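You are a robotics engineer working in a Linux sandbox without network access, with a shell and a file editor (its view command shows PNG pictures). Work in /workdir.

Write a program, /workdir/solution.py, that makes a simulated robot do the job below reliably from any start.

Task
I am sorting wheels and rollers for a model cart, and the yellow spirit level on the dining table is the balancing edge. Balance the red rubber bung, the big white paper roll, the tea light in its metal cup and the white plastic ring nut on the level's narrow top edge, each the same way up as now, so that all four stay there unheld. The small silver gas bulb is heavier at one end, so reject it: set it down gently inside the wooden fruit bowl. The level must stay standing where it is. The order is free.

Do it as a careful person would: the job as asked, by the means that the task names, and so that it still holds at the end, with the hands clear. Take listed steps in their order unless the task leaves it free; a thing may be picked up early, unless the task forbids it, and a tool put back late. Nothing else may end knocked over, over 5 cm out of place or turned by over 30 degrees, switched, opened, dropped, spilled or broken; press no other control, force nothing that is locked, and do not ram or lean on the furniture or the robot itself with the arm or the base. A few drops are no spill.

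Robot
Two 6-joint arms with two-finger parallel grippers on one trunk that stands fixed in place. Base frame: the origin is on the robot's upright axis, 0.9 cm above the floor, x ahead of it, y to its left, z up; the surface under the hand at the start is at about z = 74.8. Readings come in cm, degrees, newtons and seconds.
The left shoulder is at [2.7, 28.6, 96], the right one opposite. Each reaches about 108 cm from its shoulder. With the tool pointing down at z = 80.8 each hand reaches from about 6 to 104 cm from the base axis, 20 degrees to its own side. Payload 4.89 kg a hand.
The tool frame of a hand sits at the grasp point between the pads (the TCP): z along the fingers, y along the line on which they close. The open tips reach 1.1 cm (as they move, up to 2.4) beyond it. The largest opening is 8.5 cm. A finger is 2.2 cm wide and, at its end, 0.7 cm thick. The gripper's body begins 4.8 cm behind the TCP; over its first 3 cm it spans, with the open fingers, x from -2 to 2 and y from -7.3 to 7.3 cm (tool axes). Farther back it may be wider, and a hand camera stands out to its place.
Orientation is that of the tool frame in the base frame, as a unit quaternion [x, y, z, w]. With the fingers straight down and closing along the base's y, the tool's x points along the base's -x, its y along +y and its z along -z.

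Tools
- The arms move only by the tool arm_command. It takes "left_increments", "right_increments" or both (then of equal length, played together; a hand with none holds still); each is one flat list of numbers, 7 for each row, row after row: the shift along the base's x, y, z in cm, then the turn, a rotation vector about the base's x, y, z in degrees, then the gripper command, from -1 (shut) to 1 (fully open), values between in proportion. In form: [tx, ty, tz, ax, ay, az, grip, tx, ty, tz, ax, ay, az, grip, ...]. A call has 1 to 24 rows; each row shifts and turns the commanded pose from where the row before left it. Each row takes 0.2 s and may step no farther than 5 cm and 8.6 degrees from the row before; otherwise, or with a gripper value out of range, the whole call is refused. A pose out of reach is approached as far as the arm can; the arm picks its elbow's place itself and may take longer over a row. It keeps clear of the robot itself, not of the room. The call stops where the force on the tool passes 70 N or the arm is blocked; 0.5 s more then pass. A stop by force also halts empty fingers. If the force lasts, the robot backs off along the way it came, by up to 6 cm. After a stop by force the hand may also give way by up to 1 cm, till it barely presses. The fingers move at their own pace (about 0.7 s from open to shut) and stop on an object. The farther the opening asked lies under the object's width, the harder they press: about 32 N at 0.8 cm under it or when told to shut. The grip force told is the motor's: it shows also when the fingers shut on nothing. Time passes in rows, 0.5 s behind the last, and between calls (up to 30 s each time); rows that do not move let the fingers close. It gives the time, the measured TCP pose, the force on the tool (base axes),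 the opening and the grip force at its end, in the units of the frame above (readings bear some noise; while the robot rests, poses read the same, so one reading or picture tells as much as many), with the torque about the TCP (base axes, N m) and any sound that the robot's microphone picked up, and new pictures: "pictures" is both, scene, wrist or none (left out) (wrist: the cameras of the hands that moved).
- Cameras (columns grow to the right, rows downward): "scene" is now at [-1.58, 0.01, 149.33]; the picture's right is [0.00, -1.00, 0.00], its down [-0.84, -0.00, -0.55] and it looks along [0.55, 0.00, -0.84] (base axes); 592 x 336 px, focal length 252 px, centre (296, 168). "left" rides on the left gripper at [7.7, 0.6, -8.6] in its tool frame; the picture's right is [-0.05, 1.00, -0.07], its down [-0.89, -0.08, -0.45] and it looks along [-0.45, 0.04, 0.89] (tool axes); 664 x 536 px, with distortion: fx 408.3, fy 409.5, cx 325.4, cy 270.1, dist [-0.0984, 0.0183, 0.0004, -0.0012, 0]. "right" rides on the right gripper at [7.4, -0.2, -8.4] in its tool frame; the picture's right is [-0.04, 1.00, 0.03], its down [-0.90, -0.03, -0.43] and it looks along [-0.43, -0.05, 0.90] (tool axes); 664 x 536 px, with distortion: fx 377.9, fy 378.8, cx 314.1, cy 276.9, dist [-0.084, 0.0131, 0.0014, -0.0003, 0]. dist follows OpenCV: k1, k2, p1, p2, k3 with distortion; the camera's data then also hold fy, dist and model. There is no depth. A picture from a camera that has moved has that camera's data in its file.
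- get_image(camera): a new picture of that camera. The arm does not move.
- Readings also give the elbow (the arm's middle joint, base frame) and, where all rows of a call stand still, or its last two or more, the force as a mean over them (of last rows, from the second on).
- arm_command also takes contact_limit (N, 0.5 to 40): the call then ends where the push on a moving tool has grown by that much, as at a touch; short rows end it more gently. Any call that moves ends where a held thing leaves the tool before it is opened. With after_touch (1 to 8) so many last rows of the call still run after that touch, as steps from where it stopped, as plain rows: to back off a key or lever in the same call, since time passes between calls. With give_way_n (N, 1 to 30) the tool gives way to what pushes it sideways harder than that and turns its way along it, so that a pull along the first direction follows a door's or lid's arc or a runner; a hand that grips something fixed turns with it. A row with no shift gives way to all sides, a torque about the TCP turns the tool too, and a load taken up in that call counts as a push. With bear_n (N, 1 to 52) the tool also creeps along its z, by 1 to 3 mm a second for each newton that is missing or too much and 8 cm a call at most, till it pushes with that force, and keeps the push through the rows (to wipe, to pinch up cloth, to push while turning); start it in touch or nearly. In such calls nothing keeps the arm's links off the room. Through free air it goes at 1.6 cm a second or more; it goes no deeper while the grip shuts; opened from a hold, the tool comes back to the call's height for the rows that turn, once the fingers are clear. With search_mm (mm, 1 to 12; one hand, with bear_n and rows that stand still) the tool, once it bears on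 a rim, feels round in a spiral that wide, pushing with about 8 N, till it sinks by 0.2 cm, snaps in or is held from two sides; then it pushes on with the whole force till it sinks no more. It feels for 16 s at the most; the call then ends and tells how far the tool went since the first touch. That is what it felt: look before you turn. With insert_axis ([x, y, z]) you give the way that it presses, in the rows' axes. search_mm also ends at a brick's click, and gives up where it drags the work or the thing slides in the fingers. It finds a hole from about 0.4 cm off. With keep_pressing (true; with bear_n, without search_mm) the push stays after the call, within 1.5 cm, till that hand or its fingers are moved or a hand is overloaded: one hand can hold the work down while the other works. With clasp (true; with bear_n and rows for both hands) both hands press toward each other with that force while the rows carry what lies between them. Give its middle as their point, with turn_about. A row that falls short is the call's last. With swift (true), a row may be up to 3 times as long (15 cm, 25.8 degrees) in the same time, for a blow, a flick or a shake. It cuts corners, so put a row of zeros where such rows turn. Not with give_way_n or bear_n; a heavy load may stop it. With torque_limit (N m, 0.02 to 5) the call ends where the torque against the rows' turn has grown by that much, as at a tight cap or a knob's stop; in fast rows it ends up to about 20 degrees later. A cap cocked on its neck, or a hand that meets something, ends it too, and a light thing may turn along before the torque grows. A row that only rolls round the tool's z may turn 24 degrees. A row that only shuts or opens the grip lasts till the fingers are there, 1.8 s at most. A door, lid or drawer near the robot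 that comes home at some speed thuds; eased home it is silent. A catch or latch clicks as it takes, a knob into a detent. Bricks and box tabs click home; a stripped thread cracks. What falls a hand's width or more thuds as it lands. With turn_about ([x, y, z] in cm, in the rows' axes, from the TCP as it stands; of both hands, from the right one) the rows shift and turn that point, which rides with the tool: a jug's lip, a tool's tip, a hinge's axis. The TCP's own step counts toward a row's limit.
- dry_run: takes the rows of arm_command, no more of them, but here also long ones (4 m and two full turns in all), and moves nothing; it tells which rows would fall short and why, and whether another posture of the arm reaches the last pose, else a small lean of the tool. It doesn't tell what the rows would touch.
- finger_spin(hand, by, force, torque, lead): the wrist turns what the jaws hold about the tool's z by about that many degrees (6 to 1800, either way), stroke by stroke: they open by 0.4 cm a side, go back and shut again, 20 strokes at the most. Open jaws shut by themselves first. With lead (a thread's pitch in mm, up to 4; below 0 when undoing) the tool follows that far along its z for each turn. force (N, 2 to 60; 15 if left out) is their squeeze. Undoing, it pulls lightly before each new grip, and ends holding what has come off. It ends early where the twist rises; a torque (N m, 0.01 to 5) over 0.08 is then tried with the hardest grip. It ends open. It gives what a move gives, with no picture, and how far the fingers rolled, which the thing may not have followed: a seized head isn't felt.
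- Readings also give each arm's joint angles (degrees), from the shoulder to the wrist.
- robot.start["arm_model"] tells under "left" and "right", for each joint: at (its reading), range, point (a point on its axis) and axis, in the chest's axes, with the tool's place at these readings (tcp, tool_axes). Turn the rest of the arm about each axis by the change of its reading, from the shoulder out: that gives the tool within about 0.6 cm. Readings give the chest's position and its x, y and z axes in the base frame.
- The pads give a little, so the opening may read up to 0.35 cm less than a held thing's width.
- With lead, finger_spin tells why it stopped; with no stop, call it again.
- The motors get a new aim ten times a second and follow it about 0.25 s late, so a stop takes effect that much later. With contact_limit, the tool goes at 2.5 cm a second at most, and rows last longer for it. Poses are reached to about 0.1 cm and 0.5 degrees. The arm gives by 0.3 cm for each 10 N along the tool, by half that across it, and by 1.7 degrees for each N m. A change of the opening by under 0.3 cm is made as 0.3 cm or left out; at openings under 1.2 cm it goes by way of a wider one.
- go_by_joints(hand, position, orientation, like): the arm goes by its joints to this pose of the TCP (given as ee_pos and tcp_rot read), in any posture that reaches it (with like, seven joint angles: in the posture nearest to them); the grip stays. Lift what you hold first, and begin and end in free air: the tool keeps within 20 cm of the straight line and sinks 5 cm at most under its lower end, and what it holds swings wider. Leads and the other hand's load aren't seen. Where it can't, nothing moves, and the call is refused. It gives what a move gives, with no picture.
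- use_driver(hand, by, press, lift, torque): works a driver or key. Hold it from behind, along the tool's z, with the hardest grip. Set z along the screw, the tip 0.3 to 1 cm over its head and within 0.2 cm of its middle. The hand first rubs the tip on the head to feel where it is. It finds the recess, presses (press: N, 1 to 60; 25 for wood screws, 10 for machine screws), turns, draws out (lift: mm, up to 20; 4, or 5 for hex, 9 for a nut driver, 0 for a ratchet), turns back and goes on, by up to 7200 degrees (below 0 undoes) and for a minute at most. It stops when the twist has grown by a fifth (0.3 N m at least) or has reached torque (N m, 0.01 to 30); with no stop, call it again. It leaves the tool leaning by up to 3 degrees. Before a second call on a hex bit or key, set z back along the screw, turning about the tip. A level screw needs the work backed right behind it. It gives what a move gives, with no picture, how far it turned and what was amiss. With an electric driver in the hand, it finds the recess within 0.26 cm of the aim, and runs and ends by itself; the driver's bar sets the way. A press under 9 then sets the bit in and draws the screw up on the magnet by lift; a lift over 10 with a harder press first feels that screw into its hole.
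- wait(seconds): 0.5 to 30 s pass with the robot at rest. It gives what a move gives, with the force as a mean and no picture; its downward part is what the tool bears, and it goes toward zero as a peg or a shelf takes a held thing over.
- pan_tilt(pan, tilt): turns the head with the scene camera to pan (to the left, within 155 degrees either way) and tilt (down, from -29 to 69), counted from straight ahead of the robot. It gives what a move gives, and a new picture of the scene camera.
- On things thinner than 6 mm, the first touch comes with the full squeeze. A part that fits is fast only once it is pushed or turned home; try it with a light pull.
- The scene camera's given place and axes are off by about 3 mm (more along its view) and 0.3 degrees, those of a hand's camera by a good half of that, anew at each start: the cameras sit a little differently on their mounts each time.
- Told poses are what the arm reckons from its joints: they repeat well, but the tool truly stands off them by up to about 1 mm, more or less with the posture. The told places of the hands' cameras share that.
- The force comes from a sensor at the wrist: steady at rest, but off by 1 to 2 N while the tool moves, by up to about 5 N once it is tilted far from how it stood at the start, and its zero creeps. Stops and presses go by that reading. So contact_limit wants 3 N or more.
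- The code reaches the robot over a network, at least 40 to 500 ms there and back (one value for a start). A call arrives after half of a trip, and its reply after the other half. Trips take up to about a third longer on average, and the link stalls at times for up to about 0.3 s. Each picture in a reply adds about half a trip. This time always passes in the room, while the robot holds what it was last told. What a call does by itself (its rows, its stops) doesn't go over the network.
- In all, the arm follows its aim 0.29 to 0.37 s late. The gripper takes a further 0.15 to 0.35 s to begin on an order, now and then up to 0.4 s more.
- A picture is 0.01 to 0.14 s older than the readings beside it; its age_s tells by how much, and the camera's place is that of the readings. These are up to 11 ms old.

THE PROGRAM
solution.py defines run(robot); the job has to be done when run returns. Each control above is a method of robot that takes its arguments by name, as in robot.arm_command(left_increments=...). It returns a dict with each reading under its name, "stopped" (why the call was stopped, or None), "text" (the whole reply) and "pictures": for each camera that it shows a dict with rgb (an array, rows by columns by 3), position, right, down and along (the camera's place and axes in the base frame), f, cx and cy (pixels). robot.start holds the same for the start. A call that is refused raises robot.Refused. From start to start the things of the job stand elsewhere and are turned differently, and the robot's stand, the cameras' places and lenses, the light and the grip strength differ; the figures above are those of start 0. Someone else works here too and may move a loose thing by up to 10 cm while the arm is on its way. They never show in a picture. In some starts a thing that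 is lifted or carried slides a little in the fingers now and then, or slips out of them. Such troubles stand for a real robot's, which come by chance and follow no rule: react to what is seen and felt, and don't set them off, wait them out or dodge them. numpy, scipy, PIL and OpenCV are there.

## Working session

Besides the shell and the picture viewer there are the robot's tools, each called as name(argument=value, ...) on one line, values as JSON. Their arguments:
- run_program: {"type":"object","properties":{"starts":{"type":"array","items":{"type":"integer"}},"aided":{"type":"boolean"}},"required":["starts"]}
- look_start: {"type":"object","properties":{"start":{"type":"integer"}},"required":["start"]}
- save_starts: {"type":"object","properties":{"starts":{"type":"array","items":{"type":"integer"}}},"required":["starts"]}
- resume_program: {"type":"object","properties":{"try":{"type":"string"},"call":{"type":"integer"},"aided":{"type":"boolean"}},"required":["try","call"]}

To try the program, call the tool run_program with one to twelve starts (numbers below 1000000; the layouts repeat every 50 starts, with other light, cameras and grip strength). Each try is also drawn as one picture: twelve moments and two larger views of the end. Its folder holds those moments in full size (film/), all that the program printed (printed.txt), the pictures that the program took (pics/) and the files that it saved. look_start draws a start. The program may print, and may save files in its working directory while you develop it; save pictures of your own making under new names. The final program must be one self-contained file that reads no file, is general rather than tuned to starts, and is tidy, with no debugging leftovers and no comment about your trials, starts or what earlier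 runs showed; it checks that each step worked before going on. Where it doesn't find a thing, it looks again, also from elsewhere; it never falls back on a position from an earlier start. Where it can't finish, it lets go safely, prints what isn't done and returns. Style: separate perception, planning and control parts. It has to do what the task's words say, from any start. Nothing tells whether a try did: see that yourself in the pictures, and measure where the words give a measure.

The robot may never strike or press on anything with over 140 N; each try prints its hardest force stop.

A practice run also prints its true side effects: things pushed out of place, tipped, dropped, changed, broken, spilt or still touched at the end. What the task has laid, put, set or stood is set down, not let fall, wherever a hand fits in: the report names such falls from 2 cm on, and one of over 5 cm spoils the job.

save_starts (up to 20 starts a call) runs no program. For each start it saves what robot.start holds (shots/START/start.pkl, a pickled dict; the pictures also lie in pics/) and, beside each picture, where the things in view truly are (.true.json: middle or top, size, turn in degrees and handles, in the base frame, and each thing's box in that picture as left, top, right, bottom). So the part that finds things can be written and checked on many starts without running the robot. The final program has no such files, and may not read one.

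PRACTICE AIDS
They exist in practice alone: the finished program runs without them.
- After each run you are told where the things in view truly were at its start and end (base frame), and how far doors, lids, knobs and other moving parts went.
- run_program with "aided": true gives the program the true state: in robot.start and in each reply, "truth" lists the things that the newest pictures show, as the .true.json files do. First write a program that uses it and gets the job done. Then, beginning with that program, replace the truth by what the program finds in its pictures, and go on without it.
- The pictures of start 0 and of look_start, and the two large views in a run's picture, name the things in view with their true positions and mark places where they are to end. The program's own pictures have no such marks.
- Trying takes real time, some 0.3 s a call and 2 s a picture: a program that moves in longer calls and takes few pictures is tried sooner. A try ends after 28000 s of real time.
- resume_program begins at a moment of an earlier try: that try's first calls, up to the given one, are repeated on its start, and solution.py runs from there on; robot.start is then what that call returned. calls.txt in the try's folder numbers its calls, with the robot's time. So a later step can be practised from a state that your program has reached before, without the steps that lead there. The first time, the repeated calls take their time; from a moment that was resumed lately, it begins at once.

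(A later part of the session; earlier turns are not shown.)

```bash
cd /workdir/dev && cat build.sh && sh build.sh final && wc /workdir/solution.py && sed -n 1,420p /workdir/solution.py
```

```text
cd /workdir/dev; cat p[0-9]_*.py > sol.py
if [ "$1" = debug ]; then cat sol.py debug.py > ../solution.py; fi
if [ "$1" = final ]; then cp sol.py ../solution.py; fi
 1541  8097 69603 /workdir/solution.py
"""Balance four round things on a spirit level and lay a gas bulb into a fruit bowl.

Models      shapes of the things, in their own frames
Perception  fits the shapes' outlines to the edges in the pictures
Planning    arm kinematics, clearances, grasps, places and paths
Control     motions, and the job's steps with their checks

Lengths are in cm and angles in degrees; poses are in the base frame.
"""
from contextlib import suppress
from copy import copy
from dataclasses import dataclass, replace
from functools import cache, cached_property
from itertools import compress, pairwise, product

import cv2
import numpy as np
from scipy import ndimage
from scipy.sparse.csgraph import dijkstra
from scipy.spatial import cKDTree
from scipy.spatial.transform import Rotation

X, Y, Z = np.eye(3)


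# ======================================================================================
# Geometry
# ======================================================================================

def unit(vectors):
    return vectors / (np.linalg.norm(vectors, axis=-1, keepdims=True) + 1e-9)


def turn(axis, degrees):
    return Rotation.from_rotvec(np.asarray(axis) * degrees, degrees=True).as_matrix()


def heading(vector):
    return float(np.degrees(np.arctan2(vector[1], vector[0])))


def wrapped(angle, period=360):
    return (angle + period / 2) % period - period / 2


def flat_distance(a, b):
    return np.linalg.norm((np.asarray(a) - b)[..., :2], axis=-1)


def steps(span, step):
    """Evenly spaced values from -span to span, zero among them."""
    count = int(round(span / step))
    return np.arange(-count, count + 1) * step


def lines(ends, spacing):
    """Evenly spread points on straight pieces given by their ends, and the directions there."""
    starts, stops = np.reshape(ends, (-1, 2, np.shape(ends)[-1])).transpose(1, 0, 2)
    spans = stops - starts
    counts = np.maximum(np.round(np.linalg.norm(spans, axis=1) / spacing), 1).astype(int)
    piece = np.repeat(np.arange(len(counts)), counts)
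    shares = (np.arange(len(piece)) + 0.5 - (np.cumsum(counts) - counts)[piece]) / counts[piece]
    return starts[piece] + shares[:, None] * spans[piece], unit(spans)[piece]


def polyline(corners, spacing):
    return lines(list(pairwise(corners)), spacing)


@cache
def circle(radius, height, spacing):
    """Points on a circle about the z axis, and the directions there."""
    angles = np.linspace(0, 2 * np.pi, int(2 * np.pi * radius / spacing) + 1, endpoint=False)
    outward = np.outer(np.cos(angles), X) + np.outer(np.sin(angles), Y)
    return radius * outward + height * Z, np.cross(Z, outward)


def joined(curves):
    return tuple(np.vstack(part) for part in zip(*curves))


@dataclass(frozen=True, eq=False)
class Pose:
    position: np.ndarray
    rotation: np.ndarray

    def to_world(self, points):
        return points @ self.rotation.T + self.position

    def to_local(self, points):
        return (points - self.position) @ self.rotation

    def shifted(self, shift):
        return Pose(self.position + shift, self.rotation)

    def turned(self, rotation):
        return Pose(self.position, rotation @ self.rotation)

    def inverse(self):
        return Pose(-self.position @ self.rotation, self.rotation.T)

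    def __matmul__(self, other):
        return Pose(self.to_world(other.position), self.rotation @ other.rotation)

    def way_to(self, other):
        """The shift and the rotation vector that lead to the other pose."""
        rotation = Rotation.from_matrix(other.rotation @ self.rotation.T)
        return other.position - self.position, rotation.as_rotvec(degrees=True)


# ======================================================================================
# Models
# ======================================================================================

@dataclass(frozen=True, eq=False)
class Turned:
    """A body that is round about its z axis."""
    name: str
    profile: tuple              # (z, radius) from one end to the other
    colour: str
    core: float = 0.0           # radius of the hole or core that shows on the end faces
    balance: float = 0.0        # z of the centre of mass
    squeeze: float = 9.0        # newtons that make a firm hold
    stances: tuple = (1,)       # those that it rests in by itself and that look different
    spacing = 0.25
    least_seen = 0.75           # share of the outline that has to be in a picture

    @property
    def fragile(self):
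        return self.squeeze < 2

    @property
    def radius(self):
        return max(radius for _, radius in self.profile)

    @property
    def length(self):
        return self.profile[-1][0] - self.profile[0][0]

    def tilt(self, stance):
        """The angle between its axis and the vertical as it rests in a stance."""
        (z0, r0), (z1, r1) = self.profile[:2]
        return 90 - (90 * stance or np.degrees(np.arctan2(r1 - r0, z1 - z0)))

    def outline(self, eye):
        """The edges that show from the eye, as points and directions."""
        toward = unit(eye * (1, 1, 0) + 1e-6 * X)
        aside, distance = np.cross(Z, toward), eye @ toward + 1e-6
        limbs, gleams, horizons = [], [], []
        for (z0, r0), (z1, r1) in pairwise(self.profile):
            cosine = (r0 + (r1 - r0) / (z1 - z0) * (eye[2] - z0)) / distance
            horizons.append(cosine)
            if abs(cosine) < 1:
                angles = (-np.arccos(cosine), np.arccos(cosine), -0.65, -0.2, 0.2, 0.65)
                outward = np.outer(np.cos(angles), toward) + np.outer(np.sin(angles), aside)
                flanks = list(zip(r0 * outward + z0 * Z, r1 * outward + z1 * Z))
                limbs += flanks[:2]
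                gleams += flanks[2:] if self.colour == "silver" else []
        curves = [lines(ends, spacing)
                  for ends, spacing in ((limbs, self.spacing), (gleams, 2 * self.spacing)) if ends]
        for end, facing in ((0, -1), (-1, 1)):
            z, radius = self.profile[end]
            points, directions = circle(radius, z, self.spacing)
            face_shows = facing * (eye[2] - z) > 0.2 * distance
            shown = face_shows | (points @ toward > radius * horizons[end])
            curves.append((points[shown], directions[shown]))
            if face_shows and self.core:
                curves.append(circle(self.core, z, self.spacing))
        return joined(curves)

    def patch(self, eye):
        """Points at which the body shows its own colour to the eye."""
        if abs(unit(eye)[2]) > 0.4 and self.length < 2 * self.radius:
            z, radius = self.profile[-1 if eye[2] > 0 else 0]
            return circle(0.8 * radius, z, 0.3)[0]
        ends = [0.7 * z * Z + radius * unit(eye * (1, 1, 0))
                for z, radius in (self.profile[0], self.profile[-1])]
        return polyline(ends, 0.15)[0]

    @cached_property
    def surface(self):
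        (z0, _), (z1, _) = self.profile[0], self.profile[-1]
        section = polyline([(z0, 0), *self.profile, (z1, 0)], 0.4)[0]
        return np.vstack([circle(r, z, 0.4)[0] for z, r in [*section, *self.profile]])


class Level:
    """The spirit level: x along it, the origin in the middle of its foot."""
    name = "spirit level"
    half_length, half_width, height = 22.5, 1.1, 5.2
    cap, notch = 21.7, 2.4      # where the end caps begin, and where the vial's notch ends
    least_seen = 0.1

    def outline(self, eye):
        w, h = self.half_width, self.height
        ends = [[(end * x, -w, h), (end * x, w, h)]
                for end in (-1, 1) for x in (self.notch, self.cap)]
        for side, end in product((-1, 1), repeat=2):
            z = 0 if side * eye[1] > w else h
            ends.append([(end * self.notch, side * w, z), (end * self.cap, side * w, z)])
        return lines(ends, 0.3)

    @cached_property
    def surface(self):
        w, h = self.half_width, self.height
        section = polyline([(0, -w, 0), (0, -w, h), (0, w, h), (0, w, 0)], 0.4)[0]
        return np.vstack([section + x * X for x in steps(self.half_length, 0.45)])


class Bowl:
    """The fruit bowl, the origin in the middle of its foot."""
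    name = "fruit bowl"
    floor, radius, least_seen = 1.2, 13.6, 0.3
    rims = ((10.35, 12.06), (10.05, 11.48))
    wall = ((0, 10.8), (2.5, 13.0), (5.2, 13.6), (7.8, 13.2), *rims,
            (5.2, 12.2), (2.8, 11.0), (1.2, 8.8))

    def outline(self, eye):
        return joined([circle(radius, z, 0.6) for z, radius in self.rims])

    @cached_property
    def surface(self):
        section = polyline(self.wall, 0.6)[0]
        return np.vstack([circle(r, z, 0.6)[0] for z, r in [*section, *self.wall]])


class Hook:
    """The bowl's wire banana hook, in the bowl's frame; it bows out along x."""
    name = "banana hook"
    thickness, least_seen = 0.4, 0.6
    curve = ((2.3, 1.2), (2.6, 2.5), (4.0, 4.0), (8.4, 8.8), (11.6, 19.5), (10.4, 29.0),
             (5.0, 35.3), (-1.5, 36.4), (-5.3, 34.0), (-5.9, 32.5), (-5.0, 30.8), (-2.5, 30.6),
             (1.0, 32.1))

    @cached_property
    def wire(self):
        return polyline([(x, 0, z) for x, z in self.curve], 0.5)

    def outline(self, eye):
        points, directions = self.wire
        aside = unit(np.cross(directions, eye - points)) * self.thickness / 2
        return joined([(points + aside, directions), (points - aside, directions)])

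    @property
    def surface(self):
        return self.wire[0]


@dataclass(frozen=True)
class Fingers:
    """The gripper's fingers at some opening, in the tool's frame."""
    opening: float
    least_seen = 0.6

    @property
    def tip(self):
        """How far the tips reach beyond the TCP; they swing on links as they shut."""
        return float(np.sqrt(5.7 ** 2 - (self.opening / 2 - 0.6) ** 2) - 3.27)

    def outline(self, eye):
        chains = []
        tip, heel = self.tip, self.tip - 3.75
        for side in (-1, 1):
            inner, outer = side * self.opening / 2, side * (self.opening / 2 + 0.68)
            chains += [[(1.1, inner, tip - 0.45), (1.1, inner, heel), (1.1, outer, heel),
                        (1.1, outer, tip - 0.45)],
                       [(-1.05, inner, tip - 0.45), (-1.05, inner, heel), (1.1, inner, heel)],
                       [(-0.7, inner, tip - 0.04), (0.7, inner, tip - 0.04)],
                       [(1.0, inner, tip - 0.2), (1.0, outer, tip - 0.2)]]
        return lines([ends for chain in chains for ends in pairwise(chain)], 0.1)

    def blocks(self):
        """Corners of convex blocks that together enclose what the hand's camera sees of it."""
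        half, tip = self.opening / 2, self.tip
        pad = list(product((-1.2, 1.2), (half - 0.05, half + 0.9), (tip + 0.1, tip - 4)))
        back = list(product((-1.0, 1.0), (half, half + 1.9), (tip - 0.7, tip - 4)))
        links = [*product((-2.0, 2.0), (half + 0.1, half + 3.5), (tip - 3.6,)),
                 *product((-2.0, 2.0), (0.5, 7.5), (-8.0,))]
        palm = list(product((-2.0, 2.0), (-4.0, 4.0), (-4.8, -8.0)))
        return [np.array(block) * (1, side, 1)
                for block in (pad, back, links, palm) for side in (-1, 1)]

    def spheres(self):
        """Rows of centre and radius of spheres that together enclose the whole hand."""
        half, tip = self.opening / 2, self.tip
        finger = np.array([*product((-0.6, 0.6), (half + 0.35,), (tip - 0.5,), (0.55,)),
                           *product((0,), (half + 0.8,), (tip - 1.6, tip - 2.6, tip - 3.6), (1.2,)),
                           (0, half + 1.2, tip - 5.8, 2.2), (0, 4.9 + half / 5, half / 2 - 7, 1.7),
                           (0, 1.7, -6.5, 2.3), (0, 3.3, -9.0, 2.3)])
        body = [(0, 0, z, 4.0) for z in np.arange(-12.5, -29, -2.7)]
        camera_and_plug = [(8.1, 0, -10, 2.6), (5, 0, -11, 2.0), (-4.5, 0, -10.5, 2.4)]
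        return np.vstack([finger, finger * (1, -1, 1, 1), body, camera_and_plug])


BUNG = Turned("rubber bung", ((-1.4, 1.78), (1.4, 1.48)), "red", squeeze=16, stances=(1, -1))
ROLL = Turned("paper roll", ((-2.25, 3.0), (2.25, 3.0)), "white", core=1.23)
TEA_LIGHT = Turned("tea light", ((-0.75, 1.86), (0.75, 1.82)), "white", squeeze=0.6)
NUT = Turned("ring nut", ((-0.6, 1.88), (0.6, 1.88)), "white", core=1.17, squeeze=20)
BULB = Turned("gas bulb", ((-2.8, 0.88), (1.3, 0.88), (2.35, 0.4), (3.2, 0.4)), "silver",
              balance=-0.6, stances=(0,))
WHEELS = (NUT, TEA_LIGHT, BUNG, ROLL)
SMALL_THINGS = (BULB, *WHEELS)
LEVEL, BOWL, HOOK = Level(), Bowl(), Hook()


@dataclass(frozen=True, eq=False)
class Thing:
    """A shape at a pose, and how well the pictures bear that out."""
    shape: object
    pose: Pose
    scale: float = 1.0
    score: float = 0.0

    @property
    def position(self):
        return self.pose.position

    @property
    def axis(self):
        return self.pose.rotation[:, 2]

    @property
    def stance(self):
        """1 upright, 0 on its side, -1 upside down."""
        return round(self.axis[2])

    @property
    def lying(self):
        return self.stance == 0

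    def extent(self, direction):
        """How far a round thing reaches from its middle in a direction."""
        along, across = self.axis @ direction, np.linalg.norm(np.cross(self.axis, direction))
        return max(z * along + radius * across for z, radius in self.shape.profile)

    def width(self, direction):
        return self.extent(direction) + self.extent(-direction)

    @property
    def height(self):
        return self.width(Z)

    @property
    def foot(self):
        return self.position - self.extent(-Z) * Z

    def outline(self, eye):
        points, directions = self.shape.outline(self.pose.to_local(eye) / self.scale)
        return self.pose.to_world(points * self.scale), directions @ self.pose.rotation.T

    def surface(self):
        return self.pose.to_world(self.shape.surface * self.scale)

    def relative_to(self, frame):
        return replace(self, pose=frame.inverse() @ self.pose)

    def carried_by(self, frame):
        return replace(self, pose=frame @ self.pose)


@dataclass(frozen=True, eq=False)
class Table:
    height: float
    weave: float                # heading of the cloth's stripes and of the table's sides
    corners: np.ndarray         # the lowest and the highest one, in the weave's axes

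    def inset(self, points):
        """How far inside the table's border some points lie."""
        local, (low, high) = points @ turn(Z, self.weave), self.corners
        return np.minimum(local - low, high - local)[..., :2].min(axis=-1)


@dataclass(frozen=True, eq=False)
class Scene:
    table: Table
    things: dict                # by their shapes
    clutter: list               # spots of the table where there may be something else

    def base_under(self, thing):
        """The level or the bowl that a small thing rests on; None stands for the table."""
        if flat_distance(thing.position, self.things[BOWL].position) < BOWL.rims[1][1]:
            return BOWL
        return LEVEL if thing.foot[2] > self.table.height + LEVEL.height / 2 else None


# ======================================================================================
# Perception
# ======================================================================================

COUNTS = np.float32(4096)       # for one unit, in images that are kept in 16 bits to save memory


class View:
    """A camera, the logarithm of its white-balanced picture, and where that shows the room."""

    def __init__(self, camera, colour, free):
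        self.eye = np.array(camera["position"], float)
        self.axes = np.array([camera[key] for key in ("right", "down", "along")], float)
        self.focal = float(camera["f"]), float(camera.get("fy", camera["f"]))
        self.centre = float(camera["cx"]) - 0.5, float(camera["cy"]) - 0.5
        self.distortion = [float(k) for k in camera.get("dist", [0] * 5)]
        self.camera, self.free = {**camera, "rgb": None}, free
        self._colour, self._edges = packed(colour), {}

    @classmethod
    def of(cls, picture):
        rgb = cv2.GaussianBlur(np.asarray(picture["rgb"], np.float32), (0, 0), 1.0)
        darkest = rgb.min(axis=2)
        low, high = np.percentile(darkest, (80, 97))
        white = rgb[(darkest >= low) & (darkest <= high)].mean(axis=0)
        free = np.zeros(darkest.shape, np.uint8)
        free[3:-3, 3:-3] = 1
        return cls(picture, np.log(rgb / (white + 1) + 0.07), free)

    @property
    def colour(self):
        return self._colour / COUNTS

    def colour_at(self, points):
        return sample(self._colour, self.project(points))
```

```bash
sed -n 420,960p /workdir/solution.py
```

```text
        return sample(self._colour, self.project(points))

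    def project(self, points):
        local = ((points - self.eye) @ self.axes.T).astype(np.float32)
        depth = np.maximum(local[..., 2], 0.5)
        x, y = local[..., 0] / depth, local[..., 1] / depth
        k1, k2, p1, p2, k3 = self.distortion
        r2 = np.minimum(x * x + y * y, 2.5)
        gain = 1 + r2 * (k1 + r2 * (k2 + r2 * k3)) + 2 * (p1 * y + p2 * x)
        return np.stack([(x * gain + p2 * r2) * self.focal[0] + self.centre[0],
                         (y * gain + p1 * r2) * self.focal[1] + self.centre[1]], axis=-1)

    def cover(self, points):
        """A mask of the part of the picture that a convex body covers."""
        mask = np.zeros_like(self.free)
        ahead = points[(points - self.eye) @ self.axes[2] > 0.5]
        if len(ahead):
            cv2.fillConvexPoly(mask, cv2.convexHull(self.project(ahead)).astype(np.int32), 1)
        return mask

    def within(self, mask):
        view = copy(self)
        view.free = self.free * mask
        return view

    def without(self, bodies):
        """The view with some convex bodies, each given by its points, left out."""
        return self.within(sum(self.cover(points) for points in bodies) == 0)

    def warmth(self):
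        """The view with nothing in it but how yellow or wooden things are."""
        tint = -np.diff(self.colour[..., 1:])
        return View(self.camera, np.log(np.clip(tint / 0.6, 0.25, 1) + 0.07), self.free)

    def shows(self, points):
        """The share of the points that lie in the free part of the picture."""
        return float(sample(self.free, self.project(np.atleast_2d(points))).mean())

    def emphasis(self):
        return 1.0

    def edges(self, blur):
        """The picture's edge field, spread out by about so many pixels."""
        blur = 2 ** (round(2 * np.log2(max(blur, 1.0))) / 2)
        if blur not in self._edges:
            self._edges[blur] = packed(edge_field(self.colour, blur) * self.emphasis())
        return self._edges[blur]


class ClothView(View):
    """A view turned to look straight down, in which the cloth's stripes count for less."""

    def __init__(self, view, table):
        axes = (turn(Z, table.weave) * (1, -1, -1)).T
        depth, focal, size = view.eye[2] - table.height, 360.0, 800
        aim = axes @ view.axes[2]
        cx, cy = size / 2 - focal * aim[:2] / max(aim[2], 0.7)
        camera = dict(zip(("right", "down", "along"), axes), position=view.eye,
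                      f=focal, cx=cx, cy=cy)
        x, y = np.meshgrid(np.arange(2, size, 4) - cx, np.arange(2, size, 4) - cy)
        pixels = view.project(view.eye + np.dstack([x, y, focal + 0 * x]) @ axes * (depth / focal))
        pixels = cv2.resize(pixels, (size, size))
        free = cv2.erode(sample(view.free, pixels), np.ones((3, 3), np.uint8))
        super().__init__(camera, sample(view.colour, pixels), free)
        self.oddness = packed(unlike_stripes(self.colour, int(min(16 * focal / depth, size / 2))))

    def emphasis(self):
        return 0.35 + 0.65 / COUNTS * self.oddness[..., None]


def unlike_stripes(image, length):
    """From 0 to 1: how far edges stand out from those that run on along a row or a column."""
    across, down, _ = slope_products(image)
    slopes = np.sqrt([across.T, down])
    stripes = ndimage.median_filter(slopes.ravel(), length).reshape(slopes.shape)
    across, down = np.maximum(slopes - 1.5 * stripes, 0) ** 2
    excess = cv2.GaussianBlur(across.T + down, (0, 0), 1.4)
    return excess / (excess + 0.01 ** 2)


def packed(image):
    return np.int16(image * COUNTS)


def sample(image, pixels):
    """The image's values at the pixels, zero outside of it."""
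    rows = pixels.reshape(-1, *pixels.shape[-2:]).astype(np.float32)
    values = cv2.remap(image, rows, None, cv2.INTER_LINEAR)
    values = values.reshape(pixels.shape[:-1] + image.shape[2:])
    return values / COUNTS if image.dtype == np.int16 else values


def slope_products(image):
    """The products xx, yy and xy of an image's slopes, summed over its channels."""
    products = np.zeros((3, *image.shape[:2]), np.float32)
    for channel in cv2.split(image):
        x, y = (cv2.Scharr(channel, -1, dx, 1 - dx, scale=1 / 32) for dx in (1, 0))
        products += x * x, y * y, x * y
    return products


def edge_field(image, blur):
    """Edges as vectors at twice the angle of their normals, of length 1 on a clear edge's crest."""
    xx, yy, xy = (cv2.GaussianBlur(part, (0, 0), blur) for part in slope_products(image))
    crest = cv2.dilate(xx + yy, np.ones((3, 3), np.uint8))
    return np.dstack([xx - yy, 2 * xy]) / (0.8 * (xx + yy) + 0.2 * crest + 0.012 ** 2)[..., None]


def edge_support(view, thing, shifts, slack):
    """How much of the thing's outline lies on edges, for each shift of the thing."""
    points, directions = thing.outline(view.eye)
    distances = np.linalg.norm(points - view.eye, axis=1)
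    weights = np.linalg.norm(np.cross(directions, points - view.eye), axis=1) / distances ** 2
    weights = np.float32(weights / weights.sum())
    dx, dy = unit(view.project(points + 0.05 * directions) - view.project(points)).T
    pixels = view.project(points + shifts[:, None])
    field = sample(view.edges(max(slack, 0.05) * view.focal[0] / distances.min()), pixels)
    agreement = field[..., 0] * (dy * dy - dx * dx) - field[..., 1] * (2 * dx * dy)
    free = sample(view.free, pixels)
    seen = np.maximum(free @ weights, thing.shape.least_seen)
    return (np.maximum(agreement, 0) * free) @ weights / seen


def fuse(scores):
    """The mean over the better views, as a thing may be hidden in some."""
    return np.sort(scores, axis=0)[-3:].mean(axis=0)


def support(views, thing, shifts=np.zeros((1, 3)), slack=0.0):
    return fuse([edge_support(view, thing, shifts, slack) for view in views])


def best_match(views, guesses, span, step, axes=(X, Y)):
    """The best of the guesses, each shifted over a grid along the axes."""
    shifts = np.array(list(product(steps(span, step), repeat=len(axes)))) @ np.array(axes)
    scores = np.array([support(views, guess, shifts, step / 3) for guess in guesses])
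    i, j = np.unravel_index(scores.argmax(), scores.shape)
    return replace(guesses[i], pose=guesses[i].pose.shifted(shifts[j]), score=float(scores[i, j]))


def turned_copies(thing, angles, axis=Z):
    return [replace(thing, pose=thing.pose.turned(turn(axis, angle))) for angle in angles]


def refine(views, thing, step, axes=(X, Y), turn_axis=None, resize=False):
    """Fits a thing in ever finer steps: its place, and its turn and size if asked."""
    while step > 0.02:
        thing = best_match(views, [thing], 2 * step, step, axes)
        guesses = []
        if turn_axis is not None or resize:
            change = steps(2 * step, step) / np.abs(thing.shape.surface).max()
        if turn_axis is not None:
            guesses += turned_copies(thing, np.degrees(change), turn_axis)
        if resize:
            guesses += [replace(thing, scale=float(scale))
                        for scale in np.unique(np.clip(thing.scale + change / 2, 0.92, 1.08))]
        if guesses:
            thing = best_match(views, guesses, step, step, axes)
        step /= 2
    return replace(thing, score=float(support(views, thing)[0]))


def camera_error(picture, fingers):
    """How far a hand's camera sits off its told place, in tool axes, seen from its fingers."""
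    views = [View.of(picture)]
    seen = refine(views, best_match(views, [fingers], 0.6, 0.15, (X, Y, Z)), 0.1, (X, Y, Z))
    return -fingers.pose.to_local(seen.position) if seen.score > 0.4 else np.zeros(3)


def hand_view(picture, fingers, error):
    """A hand camera's view with its place corrected and its own fingers left out."""
    view = View.of({**picture, "position": picture["position"] + fingers.pose.rotation @ error})
    return view.without(fingers.pose.to_world(block) for block in fingers.shape.blocks())


def nearest(views, points, count=5):
    """The views that show the points from closest by."""
    points = np.atleast_2d(points)
    showing = [view for view in views if view.shows(points) > 0.35]
    return sorted(showing, key=lambda view: np.linalg.norm(view.eye - points.mean(axis=0)))[:count]


def plane_grid(height, cell, angle=0.0):
    """A level grid of points over all that the arms can reach in front of the robot."""
    x, y = np.meshgrid(steps(44, cell), steps(78, cell), indexing="ij")
    return Pose(np.array([60, 0, height]), turn(Z, angle)).to_world(np.dstack([x, y, 0 * x]))


def laid_flat(views, images, grid):
    """Each view's image on a grid, and where the view is free there."""
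    for view, image in zip(views, images):
        pixels = view.project(grid)
        yield sample(image, pixels), sample(view.free, pixels)


def cloth_pattern(view):
    """The fine pattern in the bright parts of a view."""
    red, green, _ = cv2.split(view.colour)
    lit = cv2.erode(view.free * (red > -0.87), np.ones((11, 11), np.uint8))
    return packed(np.clip(green - cv2.GaussianBlur(green, (0, 0), 3), -0.05, 0.05) * lit)


def find_table(views):
    """The table lies at the height at which the views agree on the cloth's pattern."""
    patterns = [cloth_pattern(view) for view in views]

    def agreement(height):
        plane = plane_grid(height, 0.6, 25)
        flat = np.array([flat for flat, _ in laid_flat(views, patterns, plane)])
        return (flat.sum(axis=0) ** 2 - (flat ** 2).sum(axis=0)).sum()

    height = 75.0
    for span, step in ((5.0, 0.5), (0.4, 0.05)):
        height = max(height + steps(span, step), key=agreement)

    pattern = sum(flat for flat, _ in laid_flat(views, patterns, plane_grid(height, 0.25)))
    yy, xx, xy = slope_products(cv2.GaussianBlur(pattern, (0, 0), 1.0))
    weave = np.degrees(np.angle(((xx - yy + 2j * xy) ** 2).sum())) / 4

    grid = plane_grid(height, 0.25, weave)
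    seen = dark = False
    for red, free in laid_flat(views, (view.colour[..., 0] for view in views), grid):
        seen, dark = seen | (free > 0), dark | (red * free < -1)
    cloth = seen & ~dark
    rows, columns = (longest_run(cloth.sum(axis) > 0.5 * seen.sum(axis)) for axis in (1, 0))
    return Table(float(height), float(weave), grid[rows, columns] @ turn(Z, weave))


def longest_run(flags):
    """First and last index of the longest run of true flags; short gaps don't count."""
    runs, _ = ndimage.label(ndimage.binary_closing(flags, iterations=16) | flags)
    longest = np.bincount(runs[runs > 0], minlength=1).argmax()
    return np.flatnonzero(runs == longest)[[0, -1]]


def warm_map(views, table, grid):
    """The share of the views that see yellow or wood at each point of a grid over the table."""
    warm = (np.float32(view.warmth().colour[..., 0] > -0.56) for view in views)
    flat, free = map(np.array, zip(*laid_flat(views, warm, grid)))
    share = (flat * free).sum(axis=0) / np.maximum(free.sum(axis=0), min(2, len(views)))
    return share * (table.inset(grid) > 0)


def best_spot(image, grid, inside, around):
    """Where a map is highest within one mask and lowest within another."""
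    kernel = np.float32(inside / inside.sum() - around / around.sum())
    response = cv2.filter2D(image, -1, kernel, borderType=cv2.BORDER_CONSTANT)
    return response.max(), grid[np.unravel_index(response.argmax(), response.shape)]


def find_level(views, table):
    grid = plane_grid(table.height + LEVEL.height / 2, 0.5)
    warm = warm_map(views, table, grid)
    x, y = np.meshgrid(steps(28, 0.5), steps(28, 0.5), indexing="ij")
    spots = []
    for angle in range(0, 180, 3):
        along, across, _ = np.abs(np.dstack([x, y, 0 * x]) @ turn(Z, angle)).transpose(2, 0, 1)
        bar = (along < LEVEL.cap) & (across < LEVEL.half_width)
        flanks = (along < 27) & (across < 5.5) & ((across > 3) | (along > LEVEL.half_length))
        spots.append((*best_spot(warm, grid, bar, flanks), angle))
    contrast, spot, angle = max(spots, key=lambda entry: entry[0])
    level = Thing(LEVEL, Pose(spot - LEVEL.height / 2 * Z, turn(Z, angle)))
    views = nearest(views, level.surface())
    if contrast < 0.35 or not views:
        return None
    level = best_match(views, turned_copies(level, steps(3, 0.75)), 2.0, 0.25)
    level = refine(views, level, 0.15, turn_axis=Z, resize=True)
    return level if level.score > 0.5 else None


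def find_bowl(views, table):
    grid = plane_grid(table.height + 7, 0.5)
    radius = np.hypot(*np.meshgrid(steps(18, 0.5), steps(18, 0.5)))
    contrast, spot = best_spot(warm_map(views, table, grid), grid, (radius > 8) & (radius < 13),
                               (radius > 14) & (radius < 18))
    bowl = Thing(BOWL, Pose(spot - 7 * Z, np.eye(3)))
    views = nearest(views, bowl.surface())
    if contrast < 0.35 or not views:
        return None
    bowl = best_match(views, [replace(bowl, scale=s) for s in 1 + steps(0.06, 0.02)], 3.0, 0.3)
    bowl = refine(views, bowl, 0.15, resize=True)
    return bowl if bowl.score > 0.55 else None


def find_hook(views, bowl):
    """The hook is fixed in the bowl, so only its heading is open."""
    guesses = turned_copies(replace(bowl, shape=HOOK), np.arange(0, 360, 2.0))
    scores = [np.mean([edge_support(view, guess, np.zeros((1, 3)), 0.15) for view in views])
              for guess in guesses]
    return replace(guesses[int(np.argmax(scores))], score=float(max(scores)))


def busy_spots(cloth_views, table):
    """Spots on the table with edges that the cloth's stripes don't explain, the busiest first."""
    grid = plane_grid(table.height + 1, 0.25)
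    flats = laid_flat(cloth_views, (view.oddness for view in cloth_views), grid)
    busy = fuse([cv2.GaussianBlur(oddness * free, (0, 0), 5) for oddness, free in flats])
    peaks = (busy == ndimage.maximum_filter(busy, 15)) & (busy > 0.3) & (table.inset(grid) > 0)
    return grid[peaks][np.argsort(-busy[peaks])][:25] - Z


def resting(shape, foot, stance):
    """The shape resting on a point in some stance; on its side, at every heading."""
    thing = Thing(shape, Pose(foot, turn(Y, shape.tilt(stance))))
    thing = replace(thing, pose=thing.pose.shifted(foot - thing.foot))
    return turned_copies(thing, range(0, 360, 15) if thing.lying else [0])


def colours(views, thing):
    """The thing's own colour, and how much the middle of its end face differs from that."""
    found = []
    for view in views:
        patch = thing.pose.to_world(thing.shape.patch(thing.pose.to_local(view.eye)))
        middle = 0.35 * patch + 0.65 * patch.mean(axis=0)
        outer, inner = view.colour_at(patch), view.colour_at(middle)
        found.append([*np.median(outer, axis=0), np.median(np.abs(inner - outer).mean(axis=1))])
    return np.median(found, axis=0)


def likeness(views, thing):
    """The support for a small thing's outline, less what speaks against it being that thing."""
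    *colour, contrast = colours(views, thing)
    shape, tint = thing.shape, np.ptp(colour)
    if shape.colour == "silver":
        runs_on = support(views, thing, np.outer((-1, 1), thing.axis) * shape.length).max()
        doubts = np.maximum([runs_on - 0.15, tint - 0.12, contrast - 0.08], 0)
        return thing.score - doubts @ (0.5, 0.2, 0.5)
    right_colour = colour[0] - colour[1] > 0.42 if shape.colour == "red" else tint < 0.42
    right_face = thing.lying or (contrast > 0.17) == (shape.core > 0)
    return thing.score if right_colour and right_face else 0.0


def fit_thing(views, shape, foot, stances, span):
    """The best fit of a small thing that rests within the span around a point."""
    fits = []
    for stance in stances:
        thing = best_match(views, resting(shape, foot, stance), span, 0.35)
        thing = refine(views, thing, 0.16, turn_axis=Z if thing.lying else None)
        fits.append(replace(thing, score=likeness(views, thing)))
    return max(fits, key=lambda fit: fit.score)


def find_small_things(views, scene, stances):
    """The small things on the table, on the level or in the bowl, and unexplained spots."""
    table, level, bowl = scene.table, scene.things[LEVEL], scene.things[BOWL]
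    cloth = [ClothView(view.without([level.surface(), bowl.surface()]), table) for view in views]
    inside = [view.within(view.cover(bowl.outline(view.eye)[0])) for view in views]
    on_table = [(cloth, spot) for spot in busy_spots(cloth, table)]
    on_level = [(views, level.pose.to_world(x * X + LEVEL.height * Z)) for x in steps(20, 4)]
    in_bowl = [(inside, bowl.position + (x, y, BOWL.floor))
               for x, y in product(steps(5, 5), repeat=2)]
    ranked = []
    for shape in SMALL_THINGS:
        for seat_views, spot in on_table + (in_bowl if shape is BULB else on_level):
            witnesses = nearest(seat_views, spot, 4)
            if witnesses:
                thing = fit_thing(witnesses, shape, spot, stances[shape], 2.8)
                ranked.append((thing.score + 0.03 * len(witnesses), thing))
    found = {}
    for _, thing in sorted(ranked, key=lambda entry: -entry[0]):
        taken = any(flat_distance(thing.position, other.position) < other.shape.radius + 0.5
                    for other in found.values())
        if thing.score > 0.5 and not taken:
            found.setdefault(thing.shape, thing)
    known = np.vstack([thing.surface() for thing in (level, bowl, *found.values())])
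    return found, [spot for _, spot in on_table[:12] if flat_distance(known, spot).min() > 2.5]


def track(view, table, thing, stances):
    """A small thing found again near where it rested, or None."""
    seen = fit_thing([ClothView(view, table)], thing.shape, thing.foot, stances, 1.4)
    return seen if seen.score > 0.42 else None


def track_load(view, fingers, load):
    """A held thing, which may have slid along the pads, or None if it doesn't show there."""
    held, tool = load.carried_by(fingers.pose), fingers.pose
    to_tips = tool.to_world((fingers.shape.tip - 0.2) * Z) - held.position
    slides = product(to_tips[2] + steps(held.height / 2 + 0.4, 0.1), steps(0.8, 0.1))
    shifts = np.array(list(slides)) @ [Z, np.cross(Z, tool.rotation[:, 1])]
    scores = support([view], held, shifts)
    best = np.argmax(scores - 0.14 * np.linalg.norm(shifts, axis=1))
    seen = replace(held, pose=held.pose.shifted(shifts[best]), score=float(scores[best]))
    return seen.relative_to(tool) if seen.score > 0.38 else None


def track_level(view, level):
    """The level's sideways place, made exact from close by, or None if it isn't there."""
    across, warmth = [level.pose.rotation[:, 1]], view.warmth()
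    seen = best_match([warmth], turned_copies(level, steps(3, 1)), 2.5, 0.15, across)
    seen = refine([view, warmth], seen, 0.1, across, turn_axis=Z)
    return seen if seen.score > 0.57 else None


def track_bowl(view, bowl):
    """The bowl found again where it stood, or None."""
    seen = refine([view], best_match([view], [bowl], 0.8, 0.2, (X, Y, Z)), 0.1, (X, Y, Z))
    return seen if seen.score > 0.55 else None


# ======================================================================================
# Planning
# ======================================================================================

FULL_OPENING = 8.5
TAKING_ROOM = 1.2               # between each finger and a thing before the grip
LEAVING_ROOM = 0.7              # and after it
CARRY_HEIGHT = 1.2              # from so low, a thing that slips out can't tip over
LOOK_HEIGHT = 11.0              # of the hand over its grasp at the first close look
TURN_STRIDE = 8.0
WANTED_CLEARANCE = 3.0
LEAST_CLEARANCE = 0.3
TOP_HEIGHT = 120.0              # from here on, the fingers pass over everything on the table


class Trouble(Exception):
    """A step can't be planned or didn't go as planned."""


def tool_rotation(yaw, lean=0.0):
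    """The tool pointing down, leant about the line on which it closes, then turned."""
    return turn(Z, yaw) @ turn(Y, 180 + lean)


@dataclass(frozen=True, eq=False)
class Postures:
    joints: np.ndarray          # from the top of the hand back to the shoulder
    yaw: np.ndarray             # the hand's heading, counted so that it never passes its stop
    slack: np.ndarray           # distance from the nearest limit of reach


@dataclass(frozen=True)
class Arm:
    name: str
    side: int                   # 1 on the left, -1 on the right
    upper_arm, forearm, offset, wrist, hand = 42.5, 39.2, 13.4, 10.0, 24.2

    @property
    def rest(self):
        return Pose(np.array([36, 45 * self.side, TOP_HEIGHT + 2]), tool_rotation(0))

    @property
    def other(self):
        return RIGHT if self is LEFT else LEFT

    def postures(self, poses):
        base = np.array([6, 42 * self.side, 96])
        tool_x, _, tool_z = np.array([pose.rotation for pose in poses]).transpose(2, 0, 1)
        top = np.array([pose.position for pose in poses]) - self.hand * tool_z
        x, y, _ = (top - base).T
        aside = np.arcsin(np.minimum(self.offset / np.hypot(x, y), 1))
        swing = np.arctan2(y, x) + self.side * aside
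        left = np.outer(np.cos(swing), Y) - np.outer(np.sin(swing), X)
        inward = -self.side * self.offset * left
        link = unit(np.cross(tool_z, left))
        wrist = top - self.wrist * link - inward
        span = np.linalg.norm(wrist - base, axis=1, keepdims=True)
        along = (self.upper_arm ** 2 - self.forearm ** 2 + span ** 2) / (2 * span)
        up = np.sqrt(np.maximum(self.upper_arm ** 2 - along ** 2, 0))
        elbow = base + (along * (wrist - base) + up * np.cross(wrist - base, left)) / span
        roll = np.arctan2((np.cross(link, tool_x) * tool_z).sum(axis=1),
                          -(link * tool_x).sum(axis=1))
        slack = np.min([81.0 - span[:, 0], span[:, 0] - 20.0, 10 * (3.0 - abs(roll)),
                        20 * (1.1 + self.side * swing)], axis=0)
        joints = [top, wrist + inward, wrist, elbow, elbow + inward, base + inward]
        return Postures(np.stack(joints, axis=1), np.degrees(swing + roll), slack)

    def spheres(self, poses, hand):
        """Centres, for each pose, and radii of spheres that enclose the hand and the arm."""
        joints = self.postures(poses).joints
        knots = np.cumsum([0, 3, 4, 10, 2, 6])
        shares = np.array([np.interp(range(knots[-1] + 1), knots, row) for row in np.eye(6)]).T
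        centres = np.array([pose.to_world(hand[:, :3]) for pose in poses])
        radii = shares @ (5.2, 5.5, 5.0, 6.0, 6.5, 6.5)
        return np.hstack([centres, shares @ joints]), np.hstack([hand[:, 3], radii])

    def between(self, start, goal, stride):
        """Poses on the straight way to a goal; the hand turns the way that its stop allows."""
        twist = np.diff(self.postures([start, goal]).yaw)[0]
        shift, lean = start.way_to(goal.turned(turn(Z, -twist)))
        angle = abs(twist) + np.linalg.norm(lean)
        count = int(max(np.linalg.norm(shift) / stride, angle / TURN_STRIDE)) + 1
        shares = np.arange(1, count + 1)[:, None] / count
        rotations = turn(Z, shares * twist) @ turn(lean, shares) @ start.rotation
        return [Pose(*pose) for pose in zip(start.position + shares * shift, rotations)]


LEFT, RIGHT = ARMS = Arm("left", 1), Arm("right", -1)


def chair_side(table):
    """Points that fence off the table's side left of the robot, where chairs stand."""
    points = np.array(list(product(range(0, 50, 2), range(57, 80, 2), [table.height])))
    return np.vstack([points[table.inset(points) < 0] + rise * Z for rise in range(0, 31, 3)])


class Space:
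    """The room that an arm has while the other one rests, with its opening and its load."""

    def __init__(self, scene, arm, opening, load=None, ignore=()):
        self.arm, self.floor, self.loaded = arm, scene.table.height, load is not None
        self.hand = Fingers(opening).spheres()
        if load:
            self.hand = np.vstack([self.hand, np.pad(spread(load.surface(), 40), ((0, 0), (0, 1)))])
        solids = [thing.surface() for shape, thing in scene.things.items()
                  if shape not in ignore and not (load and shape is load.shape)]
        other_arm, _ = arm.other.spheres([arm.other.rest], Fingers(FULL_OPENING).spheres())
        self.obstacles = [(cKDTree(np.vstack([chair_side(scene.table), *solids])), 0.0),
                          (cKDTree(scene.things[HOOK].surface()), 1.0),
                          (cKDTree(other_arm[0]), 7.0)]
        self.clutter = cKDTree(np.reshape(scene.clutter, (-1, 3)) + 2 * Z)

    def clearance(self, poses):
        """For each pose, the distance to the nearest obstacle or limit of reach."""
        centres, radii = self.arm.spheres(poses, self.hand)
        gaps = np.where(radii > 1.5, centres[..., 2] - self.floor, np.inf)
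        for tree, margin in self.obstacles:
            bound = radii.max() + margin + WANTED_CLEARANCE
            gaps = np.minimum(gaps, tree.query(centres, distance_upper_bound=bound)[0] - margin)
        clutter = self.clutter.query(centres)[0] - 1.5 - radii      # shunned, but it may be a stain
        gaps = np.minimum(gaps - radii, np.maximum(clutter, LEAST_CLEARANCE))
        return np.minimum(gaps.min(axis=1), self.arm.postures(poses).slack)

    def descent_risk(self, poses, height, slant=0):
        """The risk of coming down to each pose from some height."""
        risks = np.zeros(len(poses))
        for rise in np.linspace(0, height, int(height / 4) + 2):
            left = np.flatnonzero(risks < np.inf)
            if len(left):
                clearance = self.clearance([raised(poses[i], rise, slant) for i in left])
                risks[left] = np.maximum(risks[left], risk(clearance))
        return risks


def raised(pose, rise, slant=0):
    """A pose higher up; with slant 1 the hand backs off the way that it leans."""
    return pose.shifted(rise * (Z - slant * pose.rotation[:, 2] * (1, 1, 0)))


def spread(points, count):
    """Some of the points, as far from each other as they can be."""
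```

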